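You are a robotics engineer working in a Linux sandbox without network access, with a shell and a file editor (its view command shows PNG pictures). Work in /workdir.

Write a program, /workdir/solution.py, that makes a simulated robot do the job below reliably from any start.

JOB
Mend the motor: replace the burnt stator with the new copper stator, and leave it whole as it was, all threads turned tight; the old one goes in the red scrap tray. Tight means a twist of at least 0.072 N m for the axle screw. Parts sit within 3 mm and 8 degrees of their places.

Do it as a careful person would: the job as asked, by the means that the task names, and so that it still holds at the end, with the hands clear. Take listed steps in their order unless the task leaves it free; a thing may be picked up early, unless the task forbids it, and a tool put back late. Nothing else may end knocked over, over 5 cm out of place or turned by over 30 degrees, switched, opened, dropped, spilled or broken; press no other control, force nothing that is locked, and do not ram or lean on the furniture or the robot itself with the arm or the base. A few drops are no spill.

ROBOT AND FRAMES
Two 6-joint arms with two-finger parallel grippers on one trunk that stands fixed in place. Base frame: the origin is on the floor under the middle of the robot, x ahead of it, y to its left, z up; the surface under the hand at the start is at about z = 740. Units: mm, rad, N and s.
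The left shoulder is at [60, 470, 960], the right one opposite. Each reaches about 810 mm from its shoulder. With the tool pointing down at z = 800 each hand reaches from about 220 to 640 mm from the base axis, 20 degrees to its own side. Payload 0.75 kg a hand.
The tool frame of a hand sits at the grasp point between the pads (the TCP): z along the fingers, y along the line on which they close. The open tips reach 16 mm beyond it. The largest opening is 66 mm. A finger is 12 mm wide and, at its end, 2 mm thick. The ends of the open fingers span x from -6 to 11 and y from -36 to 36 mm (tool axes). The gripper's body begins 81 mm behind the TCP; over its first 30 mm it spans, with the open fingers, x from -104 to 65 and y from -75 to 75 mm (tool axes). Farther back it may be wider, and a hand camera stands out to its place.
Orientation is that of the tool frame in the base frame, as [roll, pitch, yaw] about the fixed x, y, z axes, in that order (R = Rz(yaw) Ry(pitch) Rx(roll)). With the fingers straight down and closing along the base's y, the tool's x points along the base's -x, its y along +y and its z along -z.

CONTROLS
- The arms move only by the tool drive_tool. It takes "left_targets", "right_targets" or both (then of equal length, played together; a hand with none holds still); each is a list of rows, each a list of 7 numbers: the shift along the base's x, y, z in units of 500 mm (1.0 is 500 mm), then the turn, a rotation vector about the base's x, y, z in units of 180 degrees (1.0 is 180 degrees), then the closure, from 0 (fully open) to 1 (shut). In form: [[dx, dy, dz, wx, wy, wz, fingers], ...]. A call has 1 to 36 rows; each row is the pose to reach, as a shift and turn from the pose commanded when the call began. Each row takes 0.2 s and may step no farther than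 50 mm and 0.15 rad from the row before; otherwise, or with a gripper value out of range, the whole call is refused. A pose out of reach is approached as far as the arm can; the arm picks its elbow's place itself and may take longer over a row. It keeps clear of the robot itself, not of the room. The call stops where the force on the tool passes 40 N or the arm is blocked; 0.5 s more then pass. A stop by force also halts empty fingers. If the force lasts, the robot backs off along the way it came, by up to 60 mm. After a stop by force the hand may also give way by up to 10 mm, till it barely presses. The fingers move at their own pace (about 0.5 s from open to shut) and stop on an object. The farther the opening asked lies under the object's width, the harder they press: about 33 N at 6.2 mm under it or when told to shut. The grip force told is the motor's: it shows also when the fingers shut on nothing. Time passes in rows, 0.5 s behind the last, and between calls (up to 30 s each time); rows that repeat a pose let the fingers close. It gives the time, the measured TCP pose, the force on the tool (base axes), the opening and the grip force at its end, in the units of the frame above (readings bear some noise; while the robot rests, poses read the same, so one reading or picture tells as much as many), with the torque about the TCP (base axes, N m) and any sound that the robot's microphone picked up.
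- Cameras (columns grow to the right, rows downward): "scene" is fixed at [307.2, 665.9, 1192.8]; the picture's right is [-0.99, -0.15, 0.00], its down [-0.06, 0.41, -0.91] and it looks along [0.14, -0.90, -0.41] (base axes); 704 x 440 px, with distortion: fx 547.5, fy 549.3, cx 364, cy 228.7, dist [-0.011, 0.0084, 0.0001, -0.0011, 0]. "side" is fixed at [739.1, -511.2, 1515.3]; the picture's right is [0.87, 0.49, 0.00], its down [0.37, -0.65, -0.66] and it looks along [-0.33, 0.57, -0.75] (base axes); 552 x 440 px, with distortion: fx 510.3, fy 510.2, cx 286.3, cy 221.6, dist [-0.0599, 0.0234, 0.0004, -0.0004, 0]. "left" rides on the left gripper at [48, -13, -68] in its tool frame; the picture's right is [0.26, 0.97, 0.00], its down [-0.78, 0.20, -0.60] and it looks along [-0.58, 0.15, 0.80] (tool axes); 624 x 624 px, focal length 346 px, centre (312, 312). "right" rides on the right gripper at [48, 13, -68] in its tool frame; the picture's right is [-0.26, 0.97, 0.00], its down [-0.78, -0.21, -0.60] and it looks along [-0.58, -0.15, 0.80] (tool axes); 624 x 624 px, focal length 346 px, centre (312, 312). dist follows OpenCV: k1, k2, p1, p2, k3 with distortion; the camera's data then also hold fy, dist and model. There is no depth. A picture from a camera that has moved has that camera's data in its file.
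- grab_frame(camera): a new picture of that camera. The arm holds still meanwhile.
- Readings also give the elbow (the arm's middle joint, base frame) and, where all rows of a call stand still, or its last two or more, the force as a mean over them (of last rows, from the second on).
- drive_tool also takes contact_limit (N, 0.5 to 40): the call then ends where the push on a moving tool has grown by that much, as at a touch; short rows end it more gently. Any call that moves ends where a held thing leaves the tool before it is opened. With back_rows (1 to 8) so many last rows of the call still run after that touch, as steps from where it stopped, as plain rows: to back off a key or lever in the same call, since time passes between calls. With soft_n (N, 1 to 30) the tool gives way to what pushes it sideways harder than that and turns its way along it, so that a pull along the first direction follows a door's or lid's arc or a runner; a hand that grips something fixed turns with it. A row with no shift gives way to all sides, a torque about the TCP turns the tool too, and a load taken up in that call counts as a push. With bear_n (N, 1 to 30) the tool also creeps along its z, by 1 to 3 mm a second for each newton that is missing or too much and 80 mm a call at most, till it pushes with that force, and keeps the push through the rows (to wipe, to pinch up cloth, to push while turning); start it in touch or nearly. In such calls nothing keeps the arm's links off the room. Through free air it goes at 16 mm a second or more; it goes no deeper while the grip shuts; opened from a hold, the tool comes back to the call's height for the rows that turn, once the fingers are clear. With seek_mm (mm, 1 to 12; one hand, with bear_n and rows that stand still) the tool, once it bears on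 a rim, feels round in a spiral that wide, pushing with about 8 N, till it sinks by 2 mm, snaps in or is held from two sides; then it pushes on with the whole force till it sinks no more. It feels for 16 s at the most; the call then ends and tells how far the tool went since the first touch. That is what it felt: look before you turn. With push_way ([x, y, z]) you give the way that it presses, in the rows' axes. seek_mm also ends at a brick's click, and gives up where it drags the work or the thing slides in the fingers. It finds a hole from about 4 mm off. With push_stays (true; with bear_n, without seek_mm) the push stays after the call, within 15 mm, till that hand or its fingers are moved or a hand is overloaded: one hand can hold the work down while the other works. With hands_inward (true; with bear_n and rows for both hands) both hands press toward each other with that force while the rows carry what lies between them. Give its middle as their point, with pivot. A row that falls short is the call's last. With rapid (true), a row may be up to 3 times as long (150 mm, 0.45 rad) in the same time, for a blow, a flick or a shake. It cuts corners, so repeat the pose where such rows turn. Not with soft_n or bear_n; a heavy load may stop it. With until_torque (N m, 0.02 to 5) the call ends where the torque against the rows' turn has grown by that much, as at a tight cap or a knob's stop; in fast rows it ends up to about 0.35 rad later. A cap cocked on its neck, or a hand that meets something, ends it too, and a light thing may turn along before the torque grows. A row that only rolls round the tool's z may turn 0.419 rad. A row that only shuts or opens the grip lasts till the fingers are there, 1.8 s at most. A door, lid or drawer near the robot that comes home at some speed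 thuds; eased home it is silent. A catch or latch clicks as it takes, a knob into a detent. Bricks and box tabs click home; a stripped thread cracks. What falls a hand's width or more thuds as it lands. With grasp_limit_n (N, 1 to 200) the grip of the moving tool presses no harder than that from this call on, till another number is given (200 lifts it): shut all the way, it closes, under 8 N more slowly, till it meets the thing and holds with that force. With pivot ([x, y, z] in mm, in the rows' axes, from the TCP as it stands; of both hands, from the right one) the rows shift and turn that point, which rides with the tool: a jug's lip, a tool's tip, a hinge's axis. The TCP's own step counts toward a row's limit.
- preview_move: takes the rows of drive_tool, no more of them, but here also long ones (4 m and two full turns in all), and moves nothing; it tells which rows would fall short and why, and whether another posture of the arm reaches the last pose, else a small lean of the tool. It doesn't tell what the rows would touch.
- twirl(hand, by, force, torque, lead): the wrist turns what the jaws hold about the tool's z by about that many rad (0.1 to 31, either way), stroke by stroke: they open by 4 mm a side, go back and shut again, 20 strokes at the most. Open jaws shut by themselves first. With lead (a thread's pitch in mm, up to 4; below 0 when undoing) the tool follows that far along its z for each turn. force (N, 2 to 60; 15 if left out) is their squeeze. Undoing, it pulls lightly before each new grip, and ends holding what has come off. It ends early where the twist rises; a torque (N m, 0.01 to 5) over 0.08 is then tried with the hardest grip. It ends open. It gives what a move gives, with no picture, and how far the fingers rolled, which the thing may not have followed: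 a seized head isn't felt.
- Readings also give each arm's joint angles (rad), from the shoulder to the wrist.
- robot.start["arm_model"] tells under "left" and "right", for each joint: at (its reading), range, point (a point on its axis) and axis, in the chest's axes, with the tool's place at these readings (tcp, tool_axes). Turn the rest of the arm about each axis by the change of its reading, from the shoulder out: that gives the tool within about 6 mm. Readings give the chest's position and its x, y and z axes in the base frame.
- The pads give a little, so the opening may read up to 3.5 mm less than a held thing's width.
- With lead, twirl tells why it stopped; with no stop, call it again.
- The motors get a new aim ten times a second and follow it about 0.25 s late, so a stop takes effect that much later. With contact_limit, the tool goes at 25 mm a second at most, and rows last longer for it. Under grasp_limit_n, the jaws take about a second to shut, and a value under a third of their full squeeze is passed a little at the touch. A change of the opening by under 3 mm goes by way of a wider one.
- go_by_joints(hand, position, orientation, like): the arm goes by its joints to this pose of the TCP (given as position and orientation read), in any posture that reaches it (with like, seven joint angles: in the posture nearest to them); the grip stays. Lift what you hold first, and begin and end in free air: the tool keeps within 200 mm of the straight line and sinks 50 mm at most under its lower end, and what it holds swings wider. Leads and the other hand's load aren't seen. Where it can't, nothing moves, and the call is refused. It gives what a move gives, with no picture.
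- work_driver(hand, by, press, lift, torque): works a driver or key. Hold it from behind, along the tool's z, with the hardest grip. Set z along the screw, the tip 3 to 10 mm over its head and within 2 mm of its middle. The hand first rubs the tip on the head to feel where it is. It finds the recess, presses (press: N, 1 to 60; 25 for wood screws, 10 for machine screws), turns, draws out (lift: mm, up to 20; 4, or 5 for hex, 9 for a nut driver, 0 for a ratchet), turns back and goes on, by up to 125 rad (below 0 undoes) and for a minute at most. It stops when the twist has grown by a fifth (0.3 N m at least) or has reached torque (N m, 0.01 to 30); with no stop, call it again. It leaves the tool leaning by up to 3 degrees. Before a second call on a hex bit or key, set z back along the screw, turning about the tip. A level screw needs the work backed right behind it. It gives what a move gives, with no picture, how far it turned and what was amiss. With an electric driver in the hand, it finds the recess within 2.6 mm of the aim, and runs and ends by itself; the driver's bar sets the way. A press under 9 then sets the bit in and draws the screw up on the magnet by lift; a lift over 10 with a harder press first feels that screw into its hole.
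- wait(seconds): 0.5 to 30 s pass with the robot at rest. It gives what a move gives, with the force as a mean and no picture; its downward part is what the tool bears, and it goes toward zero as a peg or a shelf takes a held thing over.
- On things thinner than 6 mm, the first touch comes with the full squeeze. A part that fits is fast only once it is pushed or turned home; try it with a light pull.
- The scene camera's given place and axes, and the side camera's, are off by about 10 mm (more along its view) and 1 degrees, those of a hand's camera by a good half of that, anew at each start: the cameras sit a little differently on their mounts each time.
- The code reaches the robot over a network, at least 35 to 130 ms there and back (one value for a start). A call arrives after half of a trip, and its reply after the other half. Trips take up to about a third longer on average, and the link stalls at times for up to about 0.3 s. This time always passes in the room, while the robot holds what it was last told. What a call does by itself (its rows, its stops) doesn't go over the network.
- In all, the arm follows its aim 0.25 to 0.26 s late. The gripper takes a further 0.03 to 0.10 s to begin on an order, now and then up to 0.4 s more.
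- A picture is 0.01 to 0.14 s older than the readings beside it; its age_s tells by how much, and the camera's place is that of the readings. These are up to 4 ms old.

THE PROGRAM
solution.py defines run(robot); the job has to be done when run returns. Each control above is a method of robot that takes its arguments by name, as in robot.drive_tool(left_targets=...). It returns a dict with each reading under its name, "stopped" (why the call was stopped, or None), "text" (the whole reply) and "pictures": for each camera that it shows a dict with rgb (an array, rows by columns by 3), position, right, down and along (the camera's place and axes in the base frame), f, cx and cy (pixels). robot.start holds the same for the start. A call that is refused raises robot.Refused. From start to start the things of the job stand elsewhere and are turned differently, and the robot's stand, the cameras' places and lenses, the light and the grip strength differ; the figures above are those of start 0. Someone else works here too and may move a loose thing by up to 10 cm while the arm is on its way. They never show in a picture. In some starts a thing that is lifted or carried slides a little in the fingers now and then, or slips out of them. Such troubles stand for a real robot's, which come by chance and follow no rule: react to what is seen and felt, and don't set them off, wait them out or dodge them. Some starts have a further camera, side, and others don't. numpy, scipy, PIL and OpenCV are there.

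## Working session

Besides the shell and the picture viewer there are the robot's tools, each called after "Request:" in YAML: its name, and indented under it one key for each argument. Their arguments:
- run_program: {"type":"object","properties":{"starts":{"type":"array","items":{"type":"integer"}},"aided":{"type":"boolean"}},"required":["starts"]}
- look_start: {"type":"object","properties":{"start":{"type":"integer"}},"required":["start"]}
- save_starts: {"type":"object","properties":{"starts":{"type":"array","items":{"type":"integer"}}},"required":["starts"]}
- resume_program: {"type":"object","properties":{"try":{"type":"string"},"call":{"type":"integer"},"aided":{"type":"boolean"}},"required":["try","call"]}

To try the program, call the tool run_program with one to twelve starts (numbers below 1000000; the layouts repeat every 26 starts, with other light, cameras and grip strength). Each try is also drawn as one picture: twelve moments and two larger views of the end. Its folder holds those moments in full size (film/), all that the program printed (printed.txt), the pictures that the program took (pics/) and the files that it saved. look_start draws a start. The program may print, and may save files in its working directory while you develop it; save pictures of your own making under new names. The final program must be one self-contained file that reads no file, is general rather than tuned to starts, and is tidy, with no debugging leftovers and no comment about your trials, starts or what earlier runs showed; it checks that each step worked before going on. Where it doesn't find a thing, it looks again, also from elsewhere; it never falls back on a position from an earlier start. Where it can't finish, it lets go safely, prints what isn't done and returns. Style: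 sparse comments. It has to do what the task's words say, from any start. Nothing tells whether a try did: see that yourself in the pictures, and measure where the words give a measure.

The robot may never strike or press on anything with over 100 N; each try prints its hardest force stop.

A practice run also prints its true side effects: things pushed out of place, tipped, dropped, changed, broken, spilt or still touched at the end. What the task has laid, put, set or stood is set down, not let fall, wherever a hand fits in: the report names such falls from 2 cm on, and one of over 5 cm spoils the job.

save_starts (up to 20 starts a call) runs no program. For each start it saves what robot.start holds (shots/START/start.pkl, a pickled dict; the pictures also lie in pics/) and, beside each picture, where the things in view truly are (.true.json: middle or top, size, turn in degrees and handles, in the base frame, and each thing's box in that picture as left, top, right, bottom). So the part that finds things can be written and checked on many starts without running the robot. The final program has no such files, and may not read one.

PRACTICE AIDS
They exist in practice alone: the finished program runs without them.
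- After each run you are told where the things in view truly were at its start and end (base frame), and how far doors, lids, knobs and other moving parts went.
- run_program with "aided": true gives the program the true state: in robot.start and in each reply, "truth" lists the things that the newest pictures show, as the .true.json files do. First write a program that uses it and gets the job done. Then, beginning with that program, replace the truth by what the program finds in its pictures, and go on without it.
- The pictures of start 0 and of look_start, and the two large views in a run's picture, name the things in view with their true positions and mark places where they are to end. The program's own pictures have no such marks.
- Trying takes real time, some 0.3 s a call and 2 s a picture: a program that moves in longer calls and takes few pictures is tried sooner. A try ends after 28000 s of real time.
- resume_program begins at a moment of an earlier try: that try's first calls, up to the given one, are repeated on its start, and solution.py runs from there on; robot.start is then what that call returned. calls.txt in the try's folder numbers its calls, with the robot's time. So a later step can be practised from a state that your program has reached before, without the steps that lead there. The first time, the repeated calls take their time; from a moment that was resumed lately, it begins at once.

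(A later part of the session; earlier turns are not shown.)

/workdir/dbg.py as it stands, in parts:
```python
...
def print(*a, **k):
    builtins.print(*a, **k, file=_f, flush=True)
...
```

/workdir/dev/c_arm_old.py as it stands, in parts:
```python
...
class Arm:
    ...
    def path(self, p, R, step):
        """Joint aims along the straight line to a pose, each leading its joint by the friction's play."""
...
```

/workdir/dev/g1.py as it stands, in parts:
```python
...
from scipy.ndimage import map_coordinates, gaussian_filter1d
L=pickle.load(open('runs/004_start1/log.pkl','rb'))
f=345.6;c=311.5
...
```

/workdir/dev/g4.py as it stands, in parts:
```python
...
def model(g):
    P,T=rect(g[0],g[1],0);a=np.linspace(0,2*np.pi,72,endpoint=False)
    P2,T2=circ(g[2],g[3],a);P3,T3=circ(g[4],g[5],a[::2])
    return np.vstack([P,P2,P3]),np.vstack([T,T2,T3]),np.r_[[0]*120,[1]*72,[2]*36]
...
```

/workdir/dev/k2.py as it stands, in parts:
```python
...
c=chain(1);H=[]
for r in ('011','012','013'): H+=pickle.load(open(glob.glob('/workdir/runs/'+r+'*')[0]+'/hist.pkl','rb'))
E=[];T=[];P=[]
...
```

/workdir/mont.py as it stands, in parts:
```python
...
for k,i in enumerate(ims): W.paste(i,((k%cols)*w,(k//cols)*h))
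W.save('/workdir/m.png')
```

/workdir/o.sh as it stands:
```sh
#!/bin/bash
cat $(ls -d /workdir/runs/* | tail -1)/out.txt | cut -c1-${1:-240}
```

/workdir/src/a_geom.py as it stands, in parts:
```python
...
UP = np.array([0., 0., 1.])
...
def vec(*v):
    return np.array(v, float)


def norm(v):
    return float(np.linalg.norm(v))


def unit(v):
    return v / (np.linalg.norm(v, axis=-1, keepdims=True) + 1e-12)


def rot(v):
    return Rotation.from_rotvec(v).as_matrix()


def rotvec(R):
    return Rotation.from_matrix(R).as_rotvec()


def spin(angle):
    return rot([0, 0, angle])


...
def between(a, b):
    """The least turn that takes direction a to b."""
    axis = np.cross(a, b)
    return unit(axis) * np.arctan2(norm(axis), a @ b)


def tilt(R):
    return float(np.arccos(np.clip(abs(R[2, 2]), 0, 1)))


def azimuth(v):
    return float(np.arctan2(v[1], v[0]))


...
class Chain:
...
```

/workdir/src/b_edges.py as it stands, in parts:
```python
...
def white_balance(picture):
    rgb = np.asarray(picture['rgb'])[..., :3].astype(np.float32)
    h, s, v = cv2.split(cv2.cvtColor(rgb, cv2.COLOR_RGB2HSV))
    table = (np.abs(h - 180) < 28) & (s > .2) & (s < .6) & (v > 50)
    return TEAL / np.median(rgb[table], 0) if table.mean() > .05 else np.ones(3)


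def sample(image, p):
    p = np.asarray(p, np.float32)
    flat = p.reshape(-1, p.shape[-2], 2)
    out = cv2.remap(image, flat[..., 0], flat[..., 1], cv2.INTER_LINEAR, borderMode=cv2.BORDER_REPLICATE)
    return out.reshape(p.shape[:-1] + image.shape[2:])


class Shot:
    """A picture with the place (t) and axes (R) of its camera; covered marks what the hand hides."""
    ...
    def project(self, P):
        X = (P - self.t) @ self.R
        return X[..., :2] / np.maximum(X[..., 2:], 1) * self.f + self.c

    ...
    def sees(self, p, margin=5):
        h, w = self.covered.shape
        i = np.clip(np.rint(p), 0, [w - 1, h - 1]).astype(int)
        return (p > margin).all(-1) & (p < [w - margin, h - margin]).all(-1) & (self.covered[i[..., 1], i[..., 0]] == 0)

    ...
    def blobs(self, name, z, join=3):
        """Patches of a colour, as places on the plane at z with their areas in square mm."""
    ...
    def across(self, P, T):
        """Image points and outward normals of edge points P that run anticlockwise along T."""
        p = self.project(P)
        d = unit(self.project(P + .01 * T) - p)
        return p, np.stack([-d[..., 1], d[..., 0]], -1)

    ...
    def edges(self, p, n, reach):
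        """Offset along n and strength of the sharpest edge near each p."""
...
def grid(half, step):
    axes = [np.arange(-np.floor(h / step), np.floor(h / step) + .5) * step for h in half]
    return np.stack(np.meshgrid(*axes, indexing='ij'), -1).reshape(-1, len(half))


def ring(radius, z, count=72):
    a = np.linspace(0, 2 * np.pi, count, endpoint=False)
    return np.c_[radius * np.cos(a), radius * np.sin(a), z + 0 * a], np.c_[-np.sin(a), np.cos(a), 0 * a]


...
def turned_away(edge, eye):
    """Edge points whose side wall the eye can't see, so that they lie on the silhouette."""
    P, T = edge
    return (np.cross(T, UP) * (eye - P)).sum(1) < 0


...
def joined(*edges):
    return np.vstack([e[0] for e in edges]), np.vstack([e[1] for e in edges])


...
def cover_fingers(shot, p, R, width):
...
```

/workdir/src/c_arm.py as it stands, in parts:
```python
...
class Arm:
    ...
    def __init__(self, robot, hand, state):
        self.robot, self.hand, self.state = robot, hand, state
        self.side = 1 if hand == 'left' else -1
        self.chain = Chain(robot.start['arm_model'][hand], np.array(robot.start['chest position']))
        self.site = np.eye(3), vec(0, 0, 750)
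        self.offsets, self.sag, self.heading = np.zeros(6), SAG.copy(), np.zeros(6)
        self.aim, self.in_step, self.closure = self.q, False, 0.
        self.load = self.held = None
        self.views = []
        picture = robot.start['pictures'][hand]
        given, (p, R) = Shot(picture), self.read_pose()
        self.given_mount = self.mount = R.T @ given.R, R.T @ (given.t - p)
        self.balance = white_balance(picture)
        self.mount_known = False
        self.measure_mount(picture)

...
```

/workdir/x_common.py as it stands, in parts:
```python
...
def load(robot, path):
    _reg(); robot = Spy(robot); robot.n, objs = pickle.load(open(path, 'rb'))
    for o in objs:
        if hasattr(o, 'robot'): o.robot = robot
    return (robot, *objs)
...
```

Request:
run_program:
  starts: [0,2,3,5,8,14,20,25]
  aided: true

```text
start 0: the program ran to its end; ended at 27 s after 24 calls; force stops 0; side effects: none; picture: runs/028_start0/film.png
truly, at the start (base frame, mm): copper stator middle [549.0, -199.0, 759.0], turned 110.0 degrees; ball bearing middle [515.0, -150.0, 798.0], turned -90.0 degrees; rotor bell middle [515.0, -150.0, 792.0], turned -90.0 degrees; brass cup washer middle [515.0, -150.0, 812.0], turned -90.0 degrees; axle screw middle [515.0, -150.0, 811.0], turned -90.0 degrees; burnt stator middle [515.0, -150.0, 784.0], turned -90.0 degrees; scrap top [397.0, 100.0, 744.0], turned -106.0 degrees; yellow screwdriver middle [385.0, -422.0, 824.0], turned -129.0 degrees; screwdriver holder middle [397.0, -406.0, 768.0], turned -129.0 degrees; red scrap tray middle [397.0, 100.0, 756.0], turned -106.0 degrees; stator holder middle [530.0, 65.0, 749.0], turned -90.0 degrees
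truly, at the end (base frame, mm): copper stator middle [549.0, -199.0, 759.0], turned 110.0 degrees; ball bearing middle [515.0, -150.0, 798.0], turned -90.0 degrees; rotor bell middle [515.0, -150.0, 792.0], turned -90.0 degrees; brass cup washer middle [515.0, -150.0, 812.0], turned -90.0 degrees; axle screw middle [515.0, -150.0, 811.0], turned -90.0 degrees; burnt stator middle [515.0, -150.0, 784.0], turned -90.0 degrees; scrap top [398.0, 117.0, 744.0], turned -110.0 degrees; red scrap tray middle [398.0, 117.0, 756.0], turned -110.0 degrees; stator holder middle [530.0, 65.0, 749.0], turned -90.0 degrees; motor leaflet middle [777.0, -60.0, 873.0], turned -96.0 degrees; screwdriver holder middle [397.0, -406.0, 768.0], turned -129.0 degrees

start 2: the program ran to its end; ended at 30 s after 26 calls; force stops 0; side effects: none; picture: runs/028_start2/film.png
truly, at the start (base frame, mm): copper stator middle [527.0, -3.0, 754.0], turned 79.0 degrees; rotor bell middle [465.0, -50.0, 792.0], turned -90.0 degrees; brass cup washer middle [465.0, -50.0, 812.0], turned -90.0 degrees; axle screw middle [465.0, -50.0, 811.0], turned -90.0 degrees; burnt stator middle [465.0, -50.0, 784.0], turned -90.0 degrees; scrap top [350.0, 138.0, 744.0], turned -114.0 degrees; yellow screwdriver middle [415.0, -273.0, 824.0], turned -61.0 degrees; red scrap tray middle [350.0, 138.0, 756.0], turned -114.0 degrees; screwdriver holder middle [405.0, -256.0, 768.0], turned -61.0 degrees; stator holder middle [480.0, 165.0, 749.0], turned -90.0 degrees; motor leaflet middle [730.0, -150.0, 873.0], turned -102.0 degrees
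truly, at the end (base frame, mm): copper stator middle [527.0, -3.0, 754.0], turned 79.0 degrees; ball bearing middle [465.0, -50.0, 798.0], turned -90.0 degrees; rotor bell middle [465.0, -50.0, 792.0], turned -90.0 degrees; brass cup washer middle [465.0, -50.0, 812.0], turned -90.0 degrees; axle screw middle [465.0, -50.0, 811.0], turned -90.0 degrees; burnt stator middle [465.0, -50.0, 784.0], turned -90.0 degrees; scrap top [350.0, 138.0, 744.0], turned -114.0 degrees; screwdriver holder middle [405.0, -256.0, 768.0], turned -61.0 degrees; motor leaflet middle [730.0, -150.0, 873.0], turned -102.0 degrees; stator holder middle [480.0, 165.0, 749.0], turned -90.0 degrees; red scrap tray middle [350.0, 138.0, 756.0], turned -114.0 degrees

start 3: the program ran to its end; ended at 31 s after 26 calls; force stops 0; side effects: none; picture: runs/028_start3/film.png
truly, at the start (base frame, mm): copper stator middle [378.0, -125.0, 759.0], turned 11.0 degrees; ball bearing middle [415.0, -150.0, 798.0], turned -90.0 degrees; rotor bell middle [415.0, -150.0, 792.0], turned -90.0 degrees; brass cup washer middle [415.0, -150.0, 812.0], turned -90.0 degrees; axle screw middle [415.0, -150.0, 811.0], turned -90.0 degrees; burnt stator middle [415.0, -150.0, 784.0], turned -90.0 degrees; scrap top [321.0, -13.0, 744.0], turned -86.0 degrees; yellow screwdriver middle [366.0, -374.0, 824.0], turned -128.0 degrees; screwdriver holder middle [379.0, -358.0, 768.0], turned -128.0 degrees; red scrap tray middle [321.0, -13.0, 756.0], turned -86.0 degrees; stator holder middle [430.0, 65.0, 749.0], turned -90.0 degrees; motor leaflet middle [674.0, -211.0, 873.0], turned -97.0 degrees
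truly, at the end (base frame, mm): copper stator middle [378.0, -125.0, 759.0], turned 11.0 degrees; ball bearing middle [415.0, -150.0, 798.0], turned -90.0 degrees; rotor bell middle [415.0, -150.0, 792.0], turned -90.0 degrees; brass cup washer middle [415.0, -150.0, 812.0], turned -90.0 degrees; axle screw middle [415.0, -150.0, 811.0], turned -90.0 degrees; burnt stator middle [415.0, -150.0, 784.0], turned -90.0 degrees; scrap top [321.0, -13.0, 744.0], turned -86.0 degrees; yellow screwdriver middle [366.0, -374.0, 824.0], turned -128.0 degrees; red scrap tray middle [321.0, -13.0, 756.0], turned -86.0 degrees; screwdriver holder middle [379.0, -358.0, 768.0], turned -128.0 degrees; stator holder middle [430.0, 65.0, 749.0], turned -90.0 degrees; motor leaflet middle [674.0, -211.0, 873.0], turned -97.0 degrees

start 5: the program ran to its end; ended at 33 s after 26 calls; force stops 0; side effects: none; picture: runs/028_start5/film.png
truly, at the start (base frame, mm): copper stator middle [475.0, -102.0, 759.0], turned -109.0 degrees; ball bearing middle [515.0, -100.0, 798.0], turned -90.0 degrees; rotor bell middle [515.0, -100.0, 792.0], turned -90.0 degrees; brass cup washer middle [515.0, -100.0, 812.0], turned -90.0 degrees; axle screw middle [515.0, -100.0, 811.0], turned -90.0 degrees; burnt stator middle [515.0, -100.0, 784.0], turned -90.0 degrees; scrap top [381.0, 55.0, 744.0], turned -81.0 degrees; yellow screwdriver middle [440.0, -221.0, 824.0], turned -54.0 degrees; screwdriver holder middle [428.0, -205.0, 768.0], turned -54.0 degrees; red scrap tray middle [381.0, 55.0, 756.0], turned -81.0 degrees; stator holder middle [530.0, 115.0, 749.0], turned -90.0 degrees
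truly, at the end (base frame, mm): copper stator middle [475.0, -102.0, 759.0], turned -109.0 degrees; ball bearing middle [515.0, -100.0, 798.0], turned -90.0 degrees; rotor bell middle [515.0, -100.0, 792.0], turned -90.0 degrees; brass cup washer middle [515.0, -100.0, 812.0], turned -90.0 degrees; axle screw middle [515.0, -100.0, 811.0], turned -90.0 degrees; burnt stator middle [515.0, -100.0, 784.0], turned -90.0 degrees; scrap top [381.0, 55.0, 744.0], turned -81.0 degrees; yellow screwdriver middle [440.0, -221.0, 824.0], turned -54.0 degrees; screwdriver holder middle [428.0, -205.0, 768.0], turned -54.0 degrees; red scrap tray middle [381.0, 55.0, 756.0], turned -81.0 degrees; stator holder middle [530.0, 115.0, 749.0], turned -90.0 degrees; motor leaflet middle [747.0, -31.0, 873.0], turned -108.0 degrees

start 8: the program ran to its end; ended at 33 s after 26 calls; force stops 0; side effects: none; picture: runs/028_start8/film.png
truly, at the start (base frame, mm): copper stator middle [567.0, -31.0, 755.0], turned 7.0 degrees; ball bearing middle [565.0, -200.0, 798.0], turned -90.0 degrees; rotor bell middle [565.0, -200.0, 792.0], turned -90.0 degrees; brass cup washer middle [565.0, -200.0, 812.0], turned -90.0 degrees; axle screw middle [565.0, -200.0, 811.0], turned -90.0 degrees; burnt stator middle [565.0, -200.0, 784.0], turned -90.0 degrees; scrap top [450.0, -39.0, 744.0], turned -104.0 degrees; red scrap tray middle [450.0, -39.0, 756.0], turned -104.0 degrees; yellow screwdriver middle [576.0, -375.0, 824.0], turned -91.0 degrees; stator holder middle [587.0, 19.0, 749.0], turned -79.0 degrees; screwdriver holder middle [576.0, -355.0, 768.0], turned -91.0 degrees; motor leaflet middle [740.0, -70.0, 873.0], turned -90.0 degrees
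truly, at the end (base frame, mm): copper stator middle [567.0, -31.0, 755.0], turned 7.0 degrees; ball bearing middle [565.0, -200.0, 798.0], turned -90.0 degrees; rotor bell middle [565.0, -200.0, 792.0], turned -90.0 degrees; brass cup washer middle [565.0, -200.0, 812.0], turned -90.0 degrees; axle screw middle [565.0, -200.0, 811.0], turned -90.0 degrees; burnt stator middle [565.0, -200.0, 784.0], turned -90.0 degrees; scrap top [450.0, -39.0, 744.0], turned -104.0 degrees; red scrap tray middle [450.0, -39.0, 756.0], turned -104.0 degrees; stator holder middle [587.0, 19.0, 749.0], turned -79.0 degrees; motor leaflet middle [740.0, -70.0, 873.0], turned -90.0 degrees; yellow screwdriver middle [576.0, -375.0, 824.0], turned -91.0 degrees; screwdriver holder middle [576.0, -355.0, 768.0], turned -91.0 degrees

start 14: the program ran to its end; ended at 23 s after 19 calls; force stops 0; side effects: none; picture: runs/028_start14/film.png
truly, at the start (base frame, mm): copper stator middle [483.0, 187.0, 749.0], turned 150.0 degrees; ball bearing middle [465.0, -100.0, 798.0], turned -90.0 degrees; rotor bell middle [465.0, -100.0, 792.0], turned -90.0 degrees; brass cup washer middle [465.0, -100.0, 812.0], turned -90.0 degrees; axle screw middle [465.0, -100.0, 811.0], turned -90.0 degrees; burnt stator middle [465.0, -100.0, 784.0], turned -90.0 degrees; scrap top [358.0, 172.0, 744.0], turned -95.0 degrees; yellow screwdriver middle [392.0, -376.0, 824.0], turned -82.0 degrees; red scrap tray middle [358.0, 172.0, 756.0], turned -95.0 degrees; screwdriver holder middle [389.0, -356.0, 768.0], turned -82.0 degrees; stator holder middle [480.0, 115.0, 749.0], turned -90.0 degrees; motor leaflet middle [666.0, -51.0, 873.0], turned -94.0 degrees
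truly, at the end (base frame, mm): copper stator middle [483.0, 187.0, 749.0], turned 150.0 degrees; ball bearing middle [465.0, -100.0, 798.0], turned -90.0 degrees; rotor bell middle [465.0, -100.0, 792.0], turned -90.0 degrees; brass cup washer middle [465.0, -100.0, 812.0], turned -90.0 degrees; axle screw middle [465.0, -100.0, 811.0], turned -90.0 degrees; burnt stator middle [465.0, -100.0, 784.0], turned -90.0 degrees; scrap top [358.0, 172.0, 744.0], turned -95.0 degrees; yellow screwdriver middle [392.0, -376.0, 824.0], turned -82.0 degrees; screwdriver holder middle [389.0, -356.0, 768.0], turned -82.0 degrees; motor leaflet middle [666.0, -51.0, 873.0], turned -94.0 degrees; red scrap tray middle [358.0, 172.0, 756.0], turned -95.0 degrees; stator holder middle [480.0, 115.0, 749.0], turned -90.0 degrees

start 20: the program ran to its end; ended at 33 s after 26 calls; force stops 0; side effects: none; picture: runs/028_start20/film.png
truly, at the start (base frame, mm): copper stator middle [370.0, -54.0, 757.0], turned -50.0 degrees; ball bearing middle [465.0, -200.0, 798.0], turned -90.0 degrees; rotor bell middle [465.0, -200.0, 792.0], turned -90.0 degrees; brass cup washer middle [465.0, -200.0, 812.0], turned -90.0 degrees; axle screw middle [465.0, -200.0, 811.0], turned -90.0 degrees; burnt stator middle [465.0, -200.0, 784.0], turned -90.0 degrees; scrap top [369.0, 118.0, 744.0], turned -72.0 degrees; yellow screwdriver middle [517.0, -445.0, 824.0], turned -50.0 degrees; red scrap tray middle [369.0, 118.0, 756.0], turned -72.0 degrees; screwdriver holder middle [504.0, -430.0, 768.0], turned -50.0 degrees; stator holder middle [381.0, -92.0, 749.0], turned -56.0 degrees; motor leaflet middle [692.0, -116.0, 873.0], turned -86.0 degrees
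truly, at the end (base frame, mm): copper stator middle [370.0, -54.0, 757.0], turned -50.0 degrees; ball bearing middle [465.0, -200.0, 798.0], turned -90.0 degrees; rotor bell middle [465.0, -200.0, 792.0], turned -90.0 degrees; brass cup washer middle [465.0, -200.0, 812.0], turned -90.0 degrees; axle screw middle [465.0, -200.0, 811.0], turned -90.0 degrees; burnt stator middle [465.0, -200.0, 784.0], turned -90.0 degrees; scrap top [369.0, 118.0, 744.0], turned -72.0 degrees; stator holder middle [381.0, -92.0, 749.0], turned -56.0 degrees; red scrap tray middle [369.0, 118.0, 756.0], turned -72.0 degrees; motor leaflet middle [692.0, -116.0, 873.0], turned -86.0 degrees; yellow screwdriver middle [517.0, -445.0, 824.0], turned -50.0 degrees; screwdriver holder middle [504.0, -430.0, 768.0], turned -50.0 degrees

start 25: the program ran to its end; ended at 30 s after 26 calls; force stops 0; side effects: none; picture: runs/028_start25/film.png
truly, at the start (base frame, mm): copper stator middle [606.0, -170.0, 749.0], turned 34.0 degrees; rotor bell middle [515.0, -200.0, 792.0], turned -90.0 degrees; brass cup washer middle [515.0, -200.0, 812.0], turned -90.0 degrees; axle screw middle [515.0, -200.0, 811.0], turned -90.0 degrees; scrap top [370.0, -14.0, 744.0], turned -98.0 degrees; yellow screwdriver middle [405.0, -469.0, 824.0], turned -68.0 degrees; red scrap tray middle [370.0, -14.0, 756.0], turned -98.0 degrees; screwdriver holder middle [397.0, -450.0, 768.0], turned -68.0 degrees; stator holder middle [530.0, 15.0, 749.0], turned -90.0 degrees
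truly, at the end (base frame, mm): copper stator middle [606.0, -170.0, 749.0], turned 34.0 degrees; ball bearing middle [515.0, -200.0, 798.0], turned -90.0 degrees; rotor bell middle [515.0, -200.0, 792.0], turned -90.0 degrees; brass cup washer middle [515.0, -200.0, 812.0], turned -90.0 degrees; axle screw middle [515.0, -200.0, 811.0], turned -90.0 degrees; burnt stator middle [515.0, -200.0, 784.0], turned -90.0 degrees; scrap top [370.0, -14.0, 744.0], turned -98.0 degrees; motor leaflet middle [778.0, -229.0, 873.0], turned -93.0 degrees; stator holder middle [530.0, 15.0, 749.0], turned -90.0 degrees; yellow screwdriver middle [405.0, -469.0, 824.0], turned -68.0 degrees; red scrap tray middle [370.0, -14.0, 756.0], turned -98.0 degrees; screwdriver holder middle [397.0, -450.0, 768.0], turned -68.0 degrees
```

```bash
cd /workdir; for d in runs/028*; do echo $d; tail -3 $d/out.txt | cut -c1-150; done
cat > dev/common.py <<'EOF'
import glob,pickle,sys,json,os
import numpy as np
for f in sorted(glob.glob('/workdir/src/*.py')): exec(compile(open(f).read(),f,'exec'))
np.set_printoptions(precision=2,suppress=True,linewidth=190)
def start(n): return pickle.load(open('/workdir/shots/%d/start.pkl'%n,'rb'))
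def chain(n,hand='right'):
    d=start(n); return Chain(d['arm_model'][hand],np.array(d['chest position']))
def truth(n):
    t={}
    for f in glob.glob('/workdir/shots/%d/pics/*.true.json'%n):
        for x in json.load(open(f))['things']: t[x['name']]=x
    return t
def rundir(run):
    if run=='-': return sorted(glob.glob('/workdir/runs/*'))[-1]
    g=glob.glob('/workdir/runs/'+run) or glob.glob('/workdir/runs/'+run+'*'); return sorted(g)[0]
def log(run):
    d=rundir(run); L=pickle.load(open(d+'/log.pkl','rb'))
    for e in L:
        if 'rgb' not in e: e['file']='%s/pics/%03d_%s.png'%(d,e['n'],e['hand'])
    return L
def shot_of(d):
    if 'rgb' in d:
        s=Shot(dict(rgb=d['rgb'],f=345.6,cx=312,cy=312),d['R'],d['t'],white_balance(d)); s.covered=np.unpackbits(d['covered']).reshape(624,624); return s
    j=json.load(open(d['file'][:-4]+'.json'))
    s=Shot(dict(rgb=cv2.imread(d['file'])[...,::-1],f=j['f'],cx=j['cx'],cy=j['cy']),d['R'],d['t'],d['balance']); cover_fingers(s,*d['pose'],d['w']); s.q=d['q']; return s
def nice(s,gamma=.7): return (255*(np.clip(s.image,0,255)/255.)**gamma).astype(np.uint8)
def crop(s,c,half,size=300,marks=(),text=''):
    x0,y0=np.asarray(c)-half; k=size/(2*half); M=np.array([[k,0,-x0*k],[0,k,-y0*k]])
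    im=cv2.warpAffine(nice(s),M,(size,size),flags=cv2.INTER_CUBIC)
    for u in marks: cv2.circle(im,tuple(np.round((u-[x0,y0])*k).astype(int).tolist()),1 if size>=400 else 0,(0,255,0),-1)
    cv2.putText(im,text,(3,14),0,.45,(255,255,0),1); return im
def sheet(ims,cols,name='/workdir/m.png'):
    ims=list(ims)
    while len(ims)%cols: ims.append(ims[0]*0)
    cv2.imwrite(name,np.vstack([np.hstack(ims[i:i+cols]) for i in range(0,len(ims),cols)])[...,::-1])
def rel(d,name):
    m=np.array(d['motor'] if 'motor' in d else d['truth']['rotor bell'][0])*[1,1,0]+[0,0,750]; return np.array(d['truth'][name][0])-m
EOF
cat > dev/sheet.py <<'EOF'
exec(open('/workdir/dev/common.py').read())
# sheet.py run cols size cx,cy,half indices/tags
L=log(sys.argv[1]);cols=int(sys.argv[2]);size=int(sys.argv[3]);cx,cy,half=map(int,sys.argv[4].split(','))
idx=[]
for a in sys.argv[5:]:
    if a.lstrip('-').isdigit(): idx.append(int(a))
    elif a[0]=='#': idx+=[i for i,d in enumerate(L) if d['n']==int(a[1:])]
    elif ':' in a: idx+=list(range(len(L)))[slice(*[int(v) if v else None for v in a.split(':')])]
    else: idx+=[i for i,d in enumerate(L) if a in d['tag']]
sheet([crop(shot_of(L[i]),(cx,cy),half,size,L[i].get('marks',()),'%d #%s %s'%(i,L[i].get('n'),L[i]['tag'])) for i in idx or range(len(L))],cols)
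EOF
python3 dev/sheet.py 028_start14 4 330 312,312,312
```

```text
runs/028_start0
  #22 26s drive_tool {} None ['right hand out of reach, approached as far as the arm can: row 4 (row 4: joint 2, 6 at its end (1 is at the shoulder); 
  #24 27s drive_tool {} None ['right hand out of reach, approached as far as the arm can: row 1 (row 1: joint 2, 6 at its end (1 is at the shoulder); 
end 33.89212369918823 26.9
runs/028_start14
view (np.float64(0.91), 115, array([-0.1 , -0.14,  0.72]), array([-0.28,  0.02, -0.07]))
    [ 468.12 -100.    750.5 ] [-0.51 -0.35  0.47  1.34 -1.43  0.2 ]
end 27.567429065704346 22.8
runs/028_start2
view (np.float64(0.98), 124, array([0.81, 0.1 , 0.4 ]), array([-0.09, -0.63, -0.49]))
    [456.36 -37.71 752.52] [-0.41 -0.25 -0.41  4.91  0.62  5.57]
end 45.16821002960205 30.0
runs/028_start20
view (np.float64(0.9), 116, array([-0.52,  0.1 ,  0.72]), array([-0.15,  0.3 ,  0.22]))
    [ 471.75 -214.24  749.71] [-0.04 -0.    0.16 -4.82 -0.19  1.23]
end 37.84508967399597 32.8
runs/028_start25
view (np.float64(0.91), 118, array([ 0.3 ,  0.1 , -0.04]), array([ 0.01, -0.33,  0.16]))
    [ 524.96 -202.94  748.47] [-0.05  0.17  0.01 -1.13 -2.54 -2.63]
end 43.840200424194336 30.4
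runs/028_start3
view (np.float64(0.89), 112, array([-0.03,  0.11,  0.07]), array([-0.32, -0.03,  0.17]))
    [ 407.68 -141.17  753.19] [ 0.36 -0.48 -0.23  2.2   0.91  1.54]
end 45.52277493476868 31.1
runs/028_start5
view (np.float64(0.89), 117, array([0.44, 0.75, 1.67]), array([-0.22,  0.01,  0.16]))
    [527.21 -99.61 750.53] [-1.34  0.03 -0.32  2.99 -2.33 -0.96]
end 40.21284532546997 32.8
runs/028_start8
view (np.float64(0.96), 124, array([-0.05,  0.34,  0.15]), array([-0.15, -0.06,  0.17]))
    [ 563.88 -195.34  750.  ] [-0.07  0.25 -0.55  1.49  0.5   1.68]
end 45.44928526878357 33.4Traceback (most recent call last):
  File "/workdir/dev/sheet.py", line 10, in <module>
    sheet([crop(shot_of(L[i]),(cx,cy),half,size,L[i].get('marks',()),'%d #%s %s'%(i,L[i].get('n'),L[i]['tag'])) for i in idx or range(len(L))],cols)
                ~~~~~~~^^^^^^
  File "<string>", line 24, in shot_of
FileNotFoundError: [Errno 2] No such file or directory: '/workdir/runs/028_start14/pics/005_right.json'
```

View /workdir/m.png

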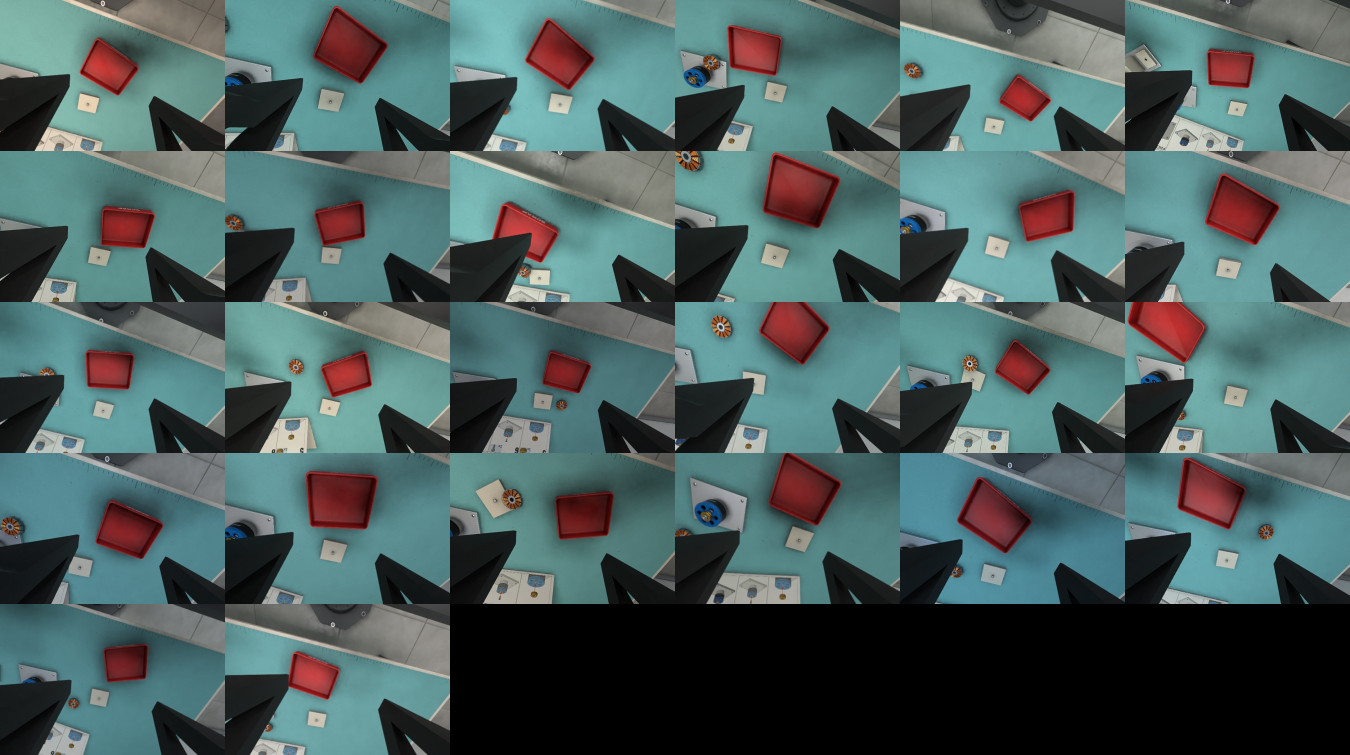

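```bash
cd /workdir; ls runs/028_start14/pics runs/028_start0/pics; head -8 runs/028_start14/calls.txt; tail -8 runs/028_start0/out.txt | cut -c1-600
```

```text
runs/028_start0/pics:
000_left.json
000_left.png
000_right.json
000_right.png
000_scene.json
000_scene.png
000_side.json
000_side.png
003_right.json
003_right.png
006_right.json
006_right.png
008_right.json
008_right.png
010_right.json
010_right.png
013_right.json
013_right.png
015_right.json
015_right.png
017_right.json
017_right.png
019_right.json
019_right.png
024_right.json
024_right.png
026_right.json
026_right.png

runs/028_start14/pics:
000_left.json
000_left.png
000_right.json
000_right.png
000_scene.json
000_scene.png
000_side.json
000_side.png
003_right.json
003_right.png
006_right.json
006_right.png
008_right.json
008_right.png
010_right.json
010_right.png
013_right.json
013_right.png
015_right.json
015_right.png
017_right.json
017_right.png
020_right.json
020_right.png
1 2.4 s go_by_joints
2 3.9 s go_by_joints
3 4.0 s grab_frame
4 5.6 s drive_tool
5 5.7 s grab_frame
6 7.4 s drive_tool
7 7.4 s grab_frame
8 9.3 s drive_tool
  #16 21s drive_tool {} None ['right hand out of reach, approached as far as the arm can: row 2 (row 2: joint 2 at its end (1 is at the shoulder); short by 12.0 mm and 0.14 rad)']
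view None
  #18 22s drive_tool {} None ['right hand out of reach, approached as far as the arm can: row 1 (row 1: joint 2 at its end (1 is at the shoulder); short by 27.0 mm and 0.035 rad)']
  #19 23s drive_tool {} None ['right hand out of reach, approached as far as the arm can: row 1 (row 1: joint 2 at its end (1 is at the shoulder); short by 26.0 mm and 0.052 rad)']
  #20 24s drive_tool {} None ['right hand out of reach, approached as far as the arm can: row 5 (row 5: joint 2 at its end (1 is at the shoulder); short by 21.0 mm and 0.105 rad)']
  #22 26s drive_tool {} None ['right hand out of reach, approached as far as the arm can: row 4 (row 4: joint 2, 6 at its end (1 is at the shoulder); short by 7.0 mm and 0.07 rad)']
  #24 27s drive_tool {} None ['right hand out of reach, approached as far as the arm can: row 1 (row 1: joint 2, 6 at its end (1 is at the shoulder); short by 9.0 mm and 0.122 rad)']
end 33.89212369918823 26.9
```

```bash
cd /workdir; head -18 runs/028_start0/out.txt | cut -c1-700; python3 - <<'EOF'
s=open('/workdir/dev/common.py').read()
s=s.replace("""    for e in L:
        if 'rgb' not in e: e['file']='%s/pics/%03d_%s.png'%(d,e['n'],e['hand'])
""","""    F=sorted((f for f in glob.glob(d+'/pics/*.png') if not os.path.basename(f).startswith('000')),key=lambda f:int(os.path.basename(f).split('_')[0]))
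    if L and 'rgb' not in L[0]:
        for e,f in zip(L[::-1],F[::-1]): e['file']=f
        if len(F)!=len(L): print('pictures',len(F),'log',len(L))
""")
open('/workdir/dev/common.py','w').write(s)
EOF
python3 dev/sheet.py 028_start0 4 330 312,312,312
```

```text
start 1797877924.60992 True True [0.77 0.79 0.82]
[None, (np.float64(0.61), 70, array([ 702.46, -195.68,   -2.43]), array([ 3.16, -3.4 , -5.51])), (np.float64(0.94), 113, array([ 522.31, -138.96,    2.48]), array([-0.4 , -0.34,  3.27])), None]
view None
view (np.float64(0.61), 70, array([176.56, -66.89,  -2.39]), array([ 3.08, -3.5 , -8.8 ]))
    [ 675.75 -222.85  748.44] [ 0.   -1.88  0.35 -1.19  5.09 -0.02]
view (np.float64(0.95), 114, array([-169.98,   33.53,   14.07]), array([-4.02,  0.61,  8.61]))
    [508.14 -13.36 760.29] [ -7.53 -35.52  37.85  -5.12  -4.14 -92.7 ]
view None
view None
view None
  #14 19s drive_tool {} None ['right hand out of reach, approached as far as the arm can: row 5 (row 5: joint 2 at its end (1 is at the shoulder); short by 2.0 mm and 0.052 rad)']
view None
  #16 21s drive_tool {} None ['right hand out of reach, approached as far as the arm can: row 2 (row 2: joint 2 at its end (1 is at the shoulder); short by 12.0 mm and 0.14 rad)']
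view None
  #18 22s drive_tool {} None ['right hand out of reach, approached as far as the arm can: row 1 (row 1: joint 2 at its end (1 is at the shoulder); short by 27.0 mm and 0.035 rad)']
  #19 23s drive_tool {} None ['right hand out of reach, approached as far as the arm can: row 1 (row 1: joint 2 at its end (1 is at the shoulder); short by 26.0 mm and 0.052 rad)']
  #20 24s drive_tool {} None ['right hand out of reach, approached as far as the arm can: row 5 (row 5: joint 2 at its end (1 is at the shoulder); short by 21.0 mm and 0.105 rad)']
  #22 26s drive_tool {} None ['right hand out of reach, approached as far as the arm can: row 4 (row 4: joint 2, 6 at its end (1 is at the shoulder); short by 7.0 mm and 0.07 rad)']
```

View /workdir/m.png

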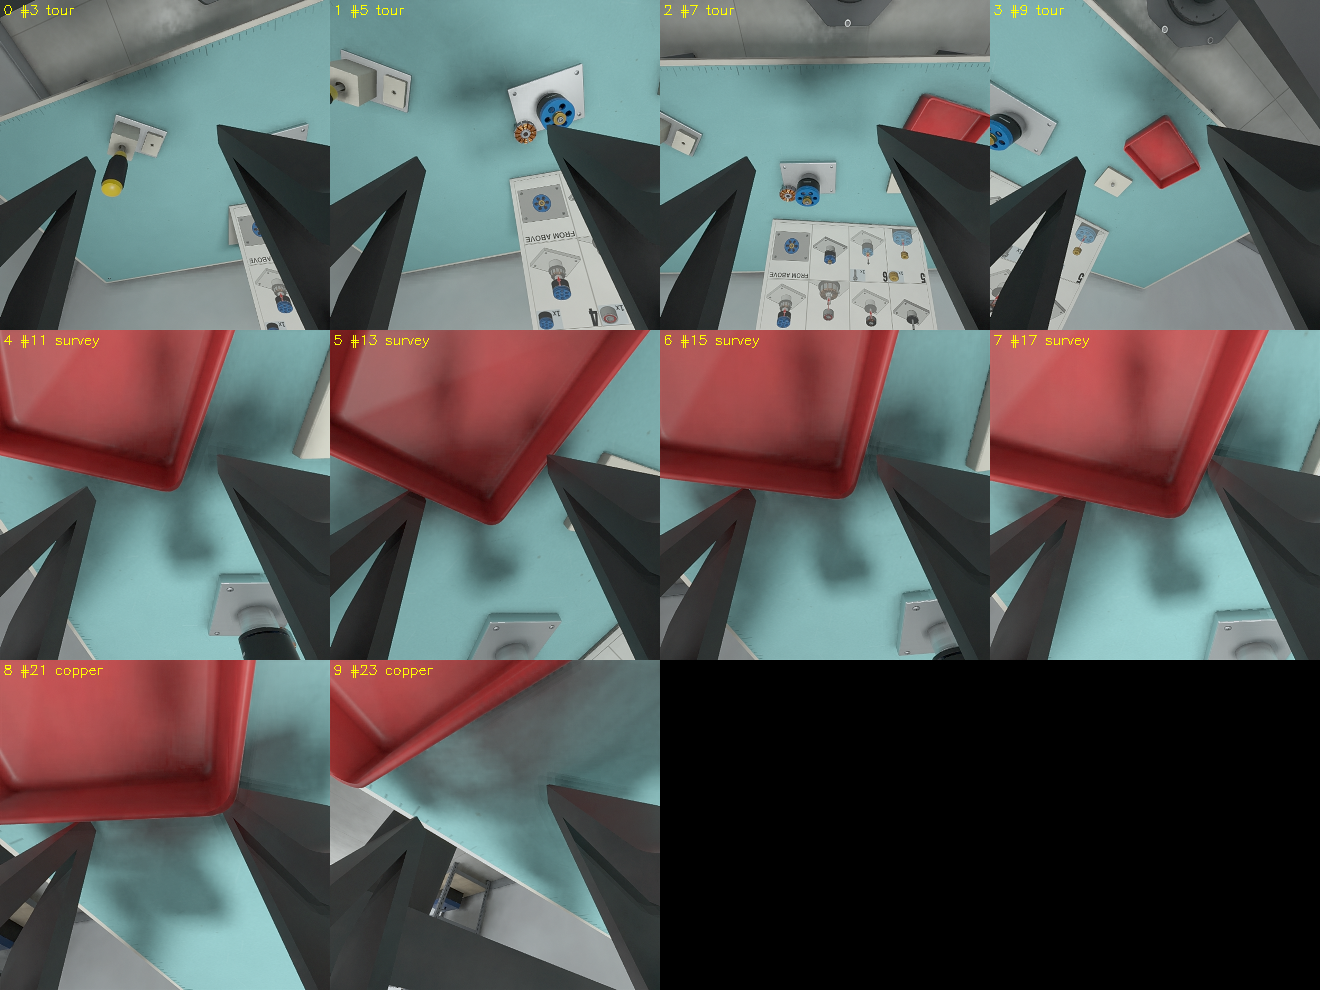

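```bash
cd /workdir; cat > dev/v1.py <<'EOF'
exec(open('/workdir/dev/common.py').read())
ims=[]
for run in ('027_start12','028_start2','028_start3','028_start5','028_start8','028_start20','028_start25'):
    for d in log(run):
        if d['tag']=='copper':
            s=shot_of(d); c=rel(d,'copper stator'); u=s.project(c); ims.append(crop(s,u,34*346/norm(c-s.t),220,(),run[4:]))
sheet(ims,6)
EOF
python3 dev/v1.py
```

```text
(no output)
```

View /workdir/m.png

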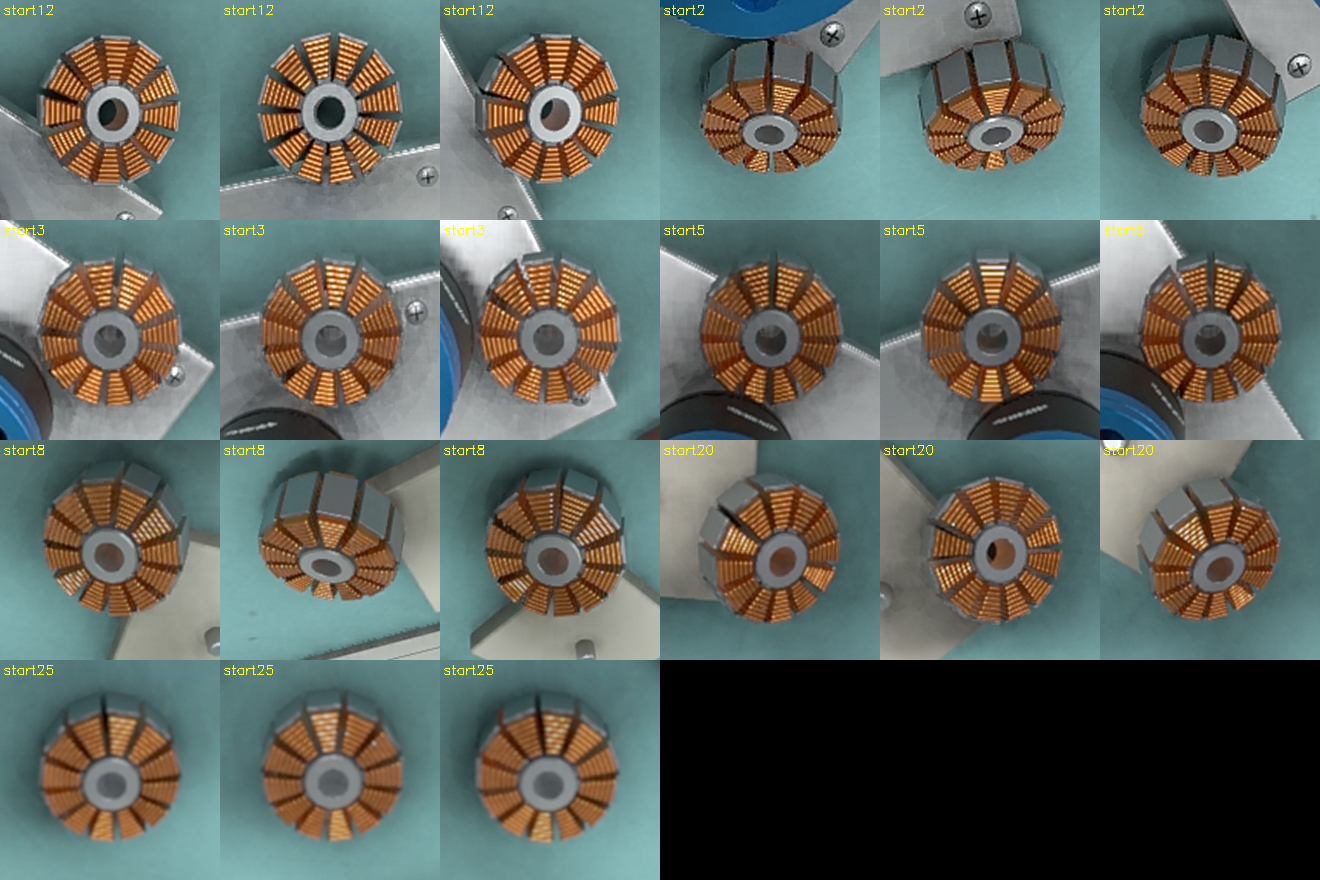

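```bash
cd /workdir; cat > dev/shape.py <<'EOF'
exec(open('/workdir/dev/common.py').read())
from scipy.optimize import least_squares
def seg(a,b,n):
    a,b=vec(*a),vec(*b); return a+np.linspace(0,1,n)[:,None]*(b-a), np.tile(unit(b-a),(n,1))
def around(e,n):
    return joined(*[(e[0]@spin(k*2*np.pi/n).T,e[1]@spin(k*2*np.pi/n).T) for k in range(n)])
def stator(k):
    return dict(hub=ring(k['rh'],0,30),bore=ring(k['rb'],0,18),
      side=around(joined(seg((11,-k['w1'],k['zw']),(17,-k['w2'],k['zw']),3),seg((17,k['w2'],k['zw']),(11,k['w1'],k['zw']),3)),12),
      outer=around(seg((k['ro'],-2.5,k['zo']),(k['ro'],2.5,k['zo']),3),12),
      top=around(seg((20,-3,k['zt']),(20,3,k['zt']),3),12), bottom=around(seg((20,-3,k['zb']),(20,3,k['zb']),3),12))
def stator_vis(g,eye):
    v={n:np.ones(len(e[0]),bool) for n,e in g.items()}
    v['top']=turned_away(g['top'],eye); v['bottom']=~turned_away(g['bottom'],eye); v['outer']=~turned_away(g['outer'],eye)
    return v
def bundle(model,vis,K,items,reaches=(3,2,1.5,1.5),fixed=()):
    names=[n for n in K if n not in fixed]
    for reach in reaches:
        obs=[]
        for it in items:
            s,R,t=it[:3]; g=model(K); v=vis(g,(s.t-t)@R); m=np.concatenate([v[n] for n in g]); lab=np.concatenate([[n]*len(g[n][0]) for n in g]); P,T=joined(*g.values())
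            p,n=s.across(P@R.T+t,T@R.T); off,st=s.edges(p,n,reach); m&=s.sees(p)&(st>2); obs.append((m,p+off[:,None]*n,n,lab,st))
        def res(x,split=False):
            k=dict(K); k.update(zip(names,x)); P=joined(*model(k).values())[0]; out=[]
            for i,(it,(m,goal,n,lab,st)) in enumerate(zip(items,obs)):
                y=x[len(names)+6*i:][:6]; R=rot(y[3:])@it[1]; t=it[2]+y[:3]
                out.append(((it[0].project(P@R.T+t)-goal)*n).sum(1)[m])
                if not split: out.append(y/[20,20,20,1,1,1]); 
                if not split and len(it)>3: out.append(rotvec(R)[:2]/it[3]*.3)
            return out if split else np.concatenate(out)
        x=least_squares(res,np.r_[[K[n] for n in names],np.zeros(6*len(items))],loss='cauchy',f_scale=reach/4,max_nfev=12,x_scale='jac').x
        e=res(x,True); K.update(zip(names,x))
        for i,it in enumerate(items): y=x[len(names)+6*i:][:6]; it[1]=rot(y[3:])@it[1]; it[2]=it[2]+y[:3]
    print({n:round(float(v),2) for n,v in K.items()})
    lab=np.concatenate([o[3][o[0]] for o in obs]); st=np.concatenate([o[4][o[0]] for o in obs]); e=np.concatenate(e)
    for n in dict.fromkeys(lab): print('  ',n,'n',(lab==n).sum(),'mad %.2f'%np.median(np.abs(e[lab==n])),'in %.2f'%(np.abs(e[lab==n])<.9).mean(),'strength %.0f'%np.median(st[lab==n]))
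def marks(model,vis,K,it):
    s,R,t=it[:3]; g=model(K); v=vis(g,(s.t-t)@R); P=np.vstack([g[n][0][v[n]] for n in g]); return s.project(P@R.T+t)
EOF
cat > dev/v2.py <<'EOF'
exec(open('/workdir/dev/shape.py').read())
K=dict(rh=7.7,rb=4.3,w1=2.2,w2=3.8,zw=-1.5,ro=18.8,zo=-2,zt=-2.5,zb=-14.5)
inside=around((np.array([[r,y*r/17,-1.5] for r in (10,13,16,18) for y in (-2,0,2)]),np.zeros((12,3))),12)[0]
outside=np.vstack([around((np.array([[r,0,-1.5] for r in (13,16,18)])@spin(np.pi/12).T,np.zeros((3,3))),12)[0],ring(21.5,-1.5,36)[0],ring(6.3,0,24)[0]])
items=[]
for run in ('027_start12','028_start2','028_start3','028_start5','028_start8','028_start20','028_start25'):
    for d in log(run):
        if d['tag']!='copper': continue
        s=shot_of(d); c=rel(d,'copper stator')
        O=cv2.GaussianBlur((s.image[...,0]-s.image[...,2])/(s.image.sum(2)+30),(0,0),1).clip(0,.3)
        t0=min(s.blobs('copper',c[2]+7,5),key=lambda b:norm(b[0]-c)+(b[1]<500)*1000)[0]
        best=(-1,)
        ray=unit(t0-s.t); sh=grid((2,2,0),1.)
        for tl,az in [(0,0)]+[(a,b) for a in (.15,.3,.45) for b in np.arange(0,6.28,.4)]:
            for yaw in np.arange(0,.52,.06):
                R=rot([tl*np.cos(az),tl*np.sin(az),0])@spin(yaw)
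                sc=sample(O,s.project((inside@R.T+t0)[None]+sh[:,None])).mean(1)-sample(O,s.project((outside@R.T+t0)[None]+sh[:,None])).mean(1)
                if sc.max()>best[0]: best=sc.max(),R,t0+sh[sc.argmax()]
        items.append([s,best[1],best[2]]); print(run,round(best[0],3),np.degrees(between(UP,best[1][:,2])),d['truth']['copper stator'][1:],best[2]-c)
bundle(stator,stator_vis,K,items)
for it in items: print(np.degrees(between(UP,it[1][:,2])),np.degrees(tilt(it[1])).round(1),it[2]-8.5*it[1][:,2], np.degrees(azimuth(it[1][:,0]))%30)
sheet([crop(it[0],it[0].project(it[2]),30*346/norm(it[2]-it[0].t),400,marks(stator,stator_vis,K,it)) for it in items[::2][:9]],3)
EOF
time python3 dev/v2.py
```

```text
027_start12 0.232 [  2.26 -25.68   0.  ] (91.0, 16) [-1.2  -0.41  7.  ]
027_start12 0.282 [  1.5  -17.12   0.  ] (91.0, 16) [-1.57 -0.22  7.  ]
027_start12 0.214 [  1.5  -17.12   0.  ] (91.0, 16) [-1.27 -0.73  7.  ]
028_start2 0.183 [ 6.23 16.02 -0.  ] (79.0, 16) [3.29 0.34 7.  ]
028_start2 0.169 [-0.25  8.59  0.  ] (79.0, 16) [2.99 0.27 7.  ]
028_start2 0.192 [-0.25  8.59  0.  ] (79.0, 16) [1.51 1.33 7.  ]
028_start3 0.215 [ 4.03 -7.59  0.  ] (11.0, 0) [0.56 0.28 7.  ]
028_start3 0.216 [-2.64 -8.18  0.  ] (11.0, 0) [0.85 0.09 7.  ]
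028_start3 0.219 [ 8.25 -2.4   0.  ] (11.0, 0) [ 0.59 -0.08  7.  ]
028_start5 0.21 [ 0.75 -8.56  0.  ] (-109.0, 0) [0.07 0.02 7.  ]
028_start5 0.204 [-2.64 -8.18  0.  ] (-109.0, 0) [0.01 0.19 7.  ]
028_start5 0.215 [ 6.67 -5.43  0.  ] (-109.0, 0) [ 0.22 -0.08  7.  ]
028_start8 0.195 [17.19  0.   -0.  ] (7.0, 18) [-1.55 -1.81  7.  ]
028_start8 0.186 [17.19  0.   -0.  ] (7.0, 18) [-2.03 -1.68  7.  ]
028_start8 0.19 [16.5 -4.8  0. ] (7.0, 18) [-1.72 -1.85  7.  ]
028_start20 0.199 [-16.85 -19.51   0.  ] (-50.0, 26) [-1.61  3.26  7.  ]
028_start20 0.216 [-16.85 -19.51   0.  ] (-50.0, 26) [-1.42  2.83  7.  ]
028_start20 0.189 [-23.12 -11.41   0.  ] (-50.0, 26) [-1.39  4.08  7.  ]
028_start25 0.2 [0. 0. 0.] (34.0, 0) [1.04 0.87 7.  ]
028_start25 0.198 [0. 0. 0.] (34.0, 0) [0.78 0.7  7.  ]
028_start25 0.197 [0. 0. 0.] (34.0, 0) [1.63 0.27 7.  ]
{'rh': 8.09, 'rb': 4.49, 'w1': 1.84, 'w2': 3.1, 'zw': -0.56, 'ro': 19.35, 'zo': -3.02, 'zt': -1.22, 'zb': -16.26}
   hub n 630 mad 0.25 in 0.96 strength 38
   bore n 378 mad 0.24 in 0.99 strength 37
   side n 1469 mad 0.32 in 0.88 strength 31
   outer n 295 mad 0.32 in 0.83 strength 30
   top n 447 mad 0.41 in 0.80 strength 29
   bottom n 276 mad 0.36 in 0.80 strength 14
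[ -0.54 -24.8    0.  ] 24.8 [-58.02  24.11  -2.73] 29.507526740442678
[ 1.65 -7.08  0.  ] 7.3 [-60.34  22.83  -3.91] 0.5838412747875924
[ -3.96 -18.63   0.  ] 19.0 [-60.03  24.11  -3.55] 0.7094958029005595
[ 0.49 15.86 -0.  ] 15.9 [64.59 49.56 -0.09] 19.638506720329666
[ 0.34 16.1  -0.  ] 16.1 [65.12 46.92  0.45] 19.51188960659903
[-0.39 15.8   0.  ] 15.8 [62.04 49.41  1.26] 19.50345960903042
[ 3.34 -3.13  0.  ] 4.6 [-34.    27.     0.68] 10.78959208192194
[-0.16 -3.67  0.  ] 3.7 [-33.56  24.31   0.64] 10.620568734059363
[ 5.35  0.53 -0.  ] 5.4 [-35.5   27.7    1.55] 11.414074738792161
[-2.23 -0.23  0.  ] 2.2 [-38.57  -1.51   4.01] 10.1377243536246
[-0.32 -4.69  0.  ] 4.7 [-36.61  -2.38  -0.3 ] 11.304641943698385
[ 2.35 -2.35  0.  ] 3.3 [-38.03   0.92   0.16] 10.601652161389467
[18.13  3.97 -0.  ] 18.6 [  1.48 171.06   0.75] 7.606372990334142
[18.04  3.05 -0.  ] 18.3 [  3.06 169.41   1.41] 7.304403721375955
[17.26  2.7  -0.  ] 17.5 [  1.08 171.57   1.99] 6.976705026761011
[-21.12 -14.43   0.  ] 25.6 [-93.58 146.9    3.26] 11.463077798244715
[-22.93 -13.22   0.  ] 26.5 [-93.34 145.86   4.16] 10.890534365563585
[-20.46 -14.9    0.  ] 25.3 [-93.61 148.19   2.86] 11.38596204779945
[-2.03 -0.24  0.  ] 2.0 [93.59 30.54 -5.75] 3.5656231401359078
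[-0.39  0.75  0.  ] 0.8 [93.14 29.31 -6.33] 3.698811474732036
[-1.58 -0.78  0.  ] 1.8 [93.41 31.03 -5.67] 3.6321007012963973
real	0m31.057s
user	0m39.194s
sys	0m1.169s
```

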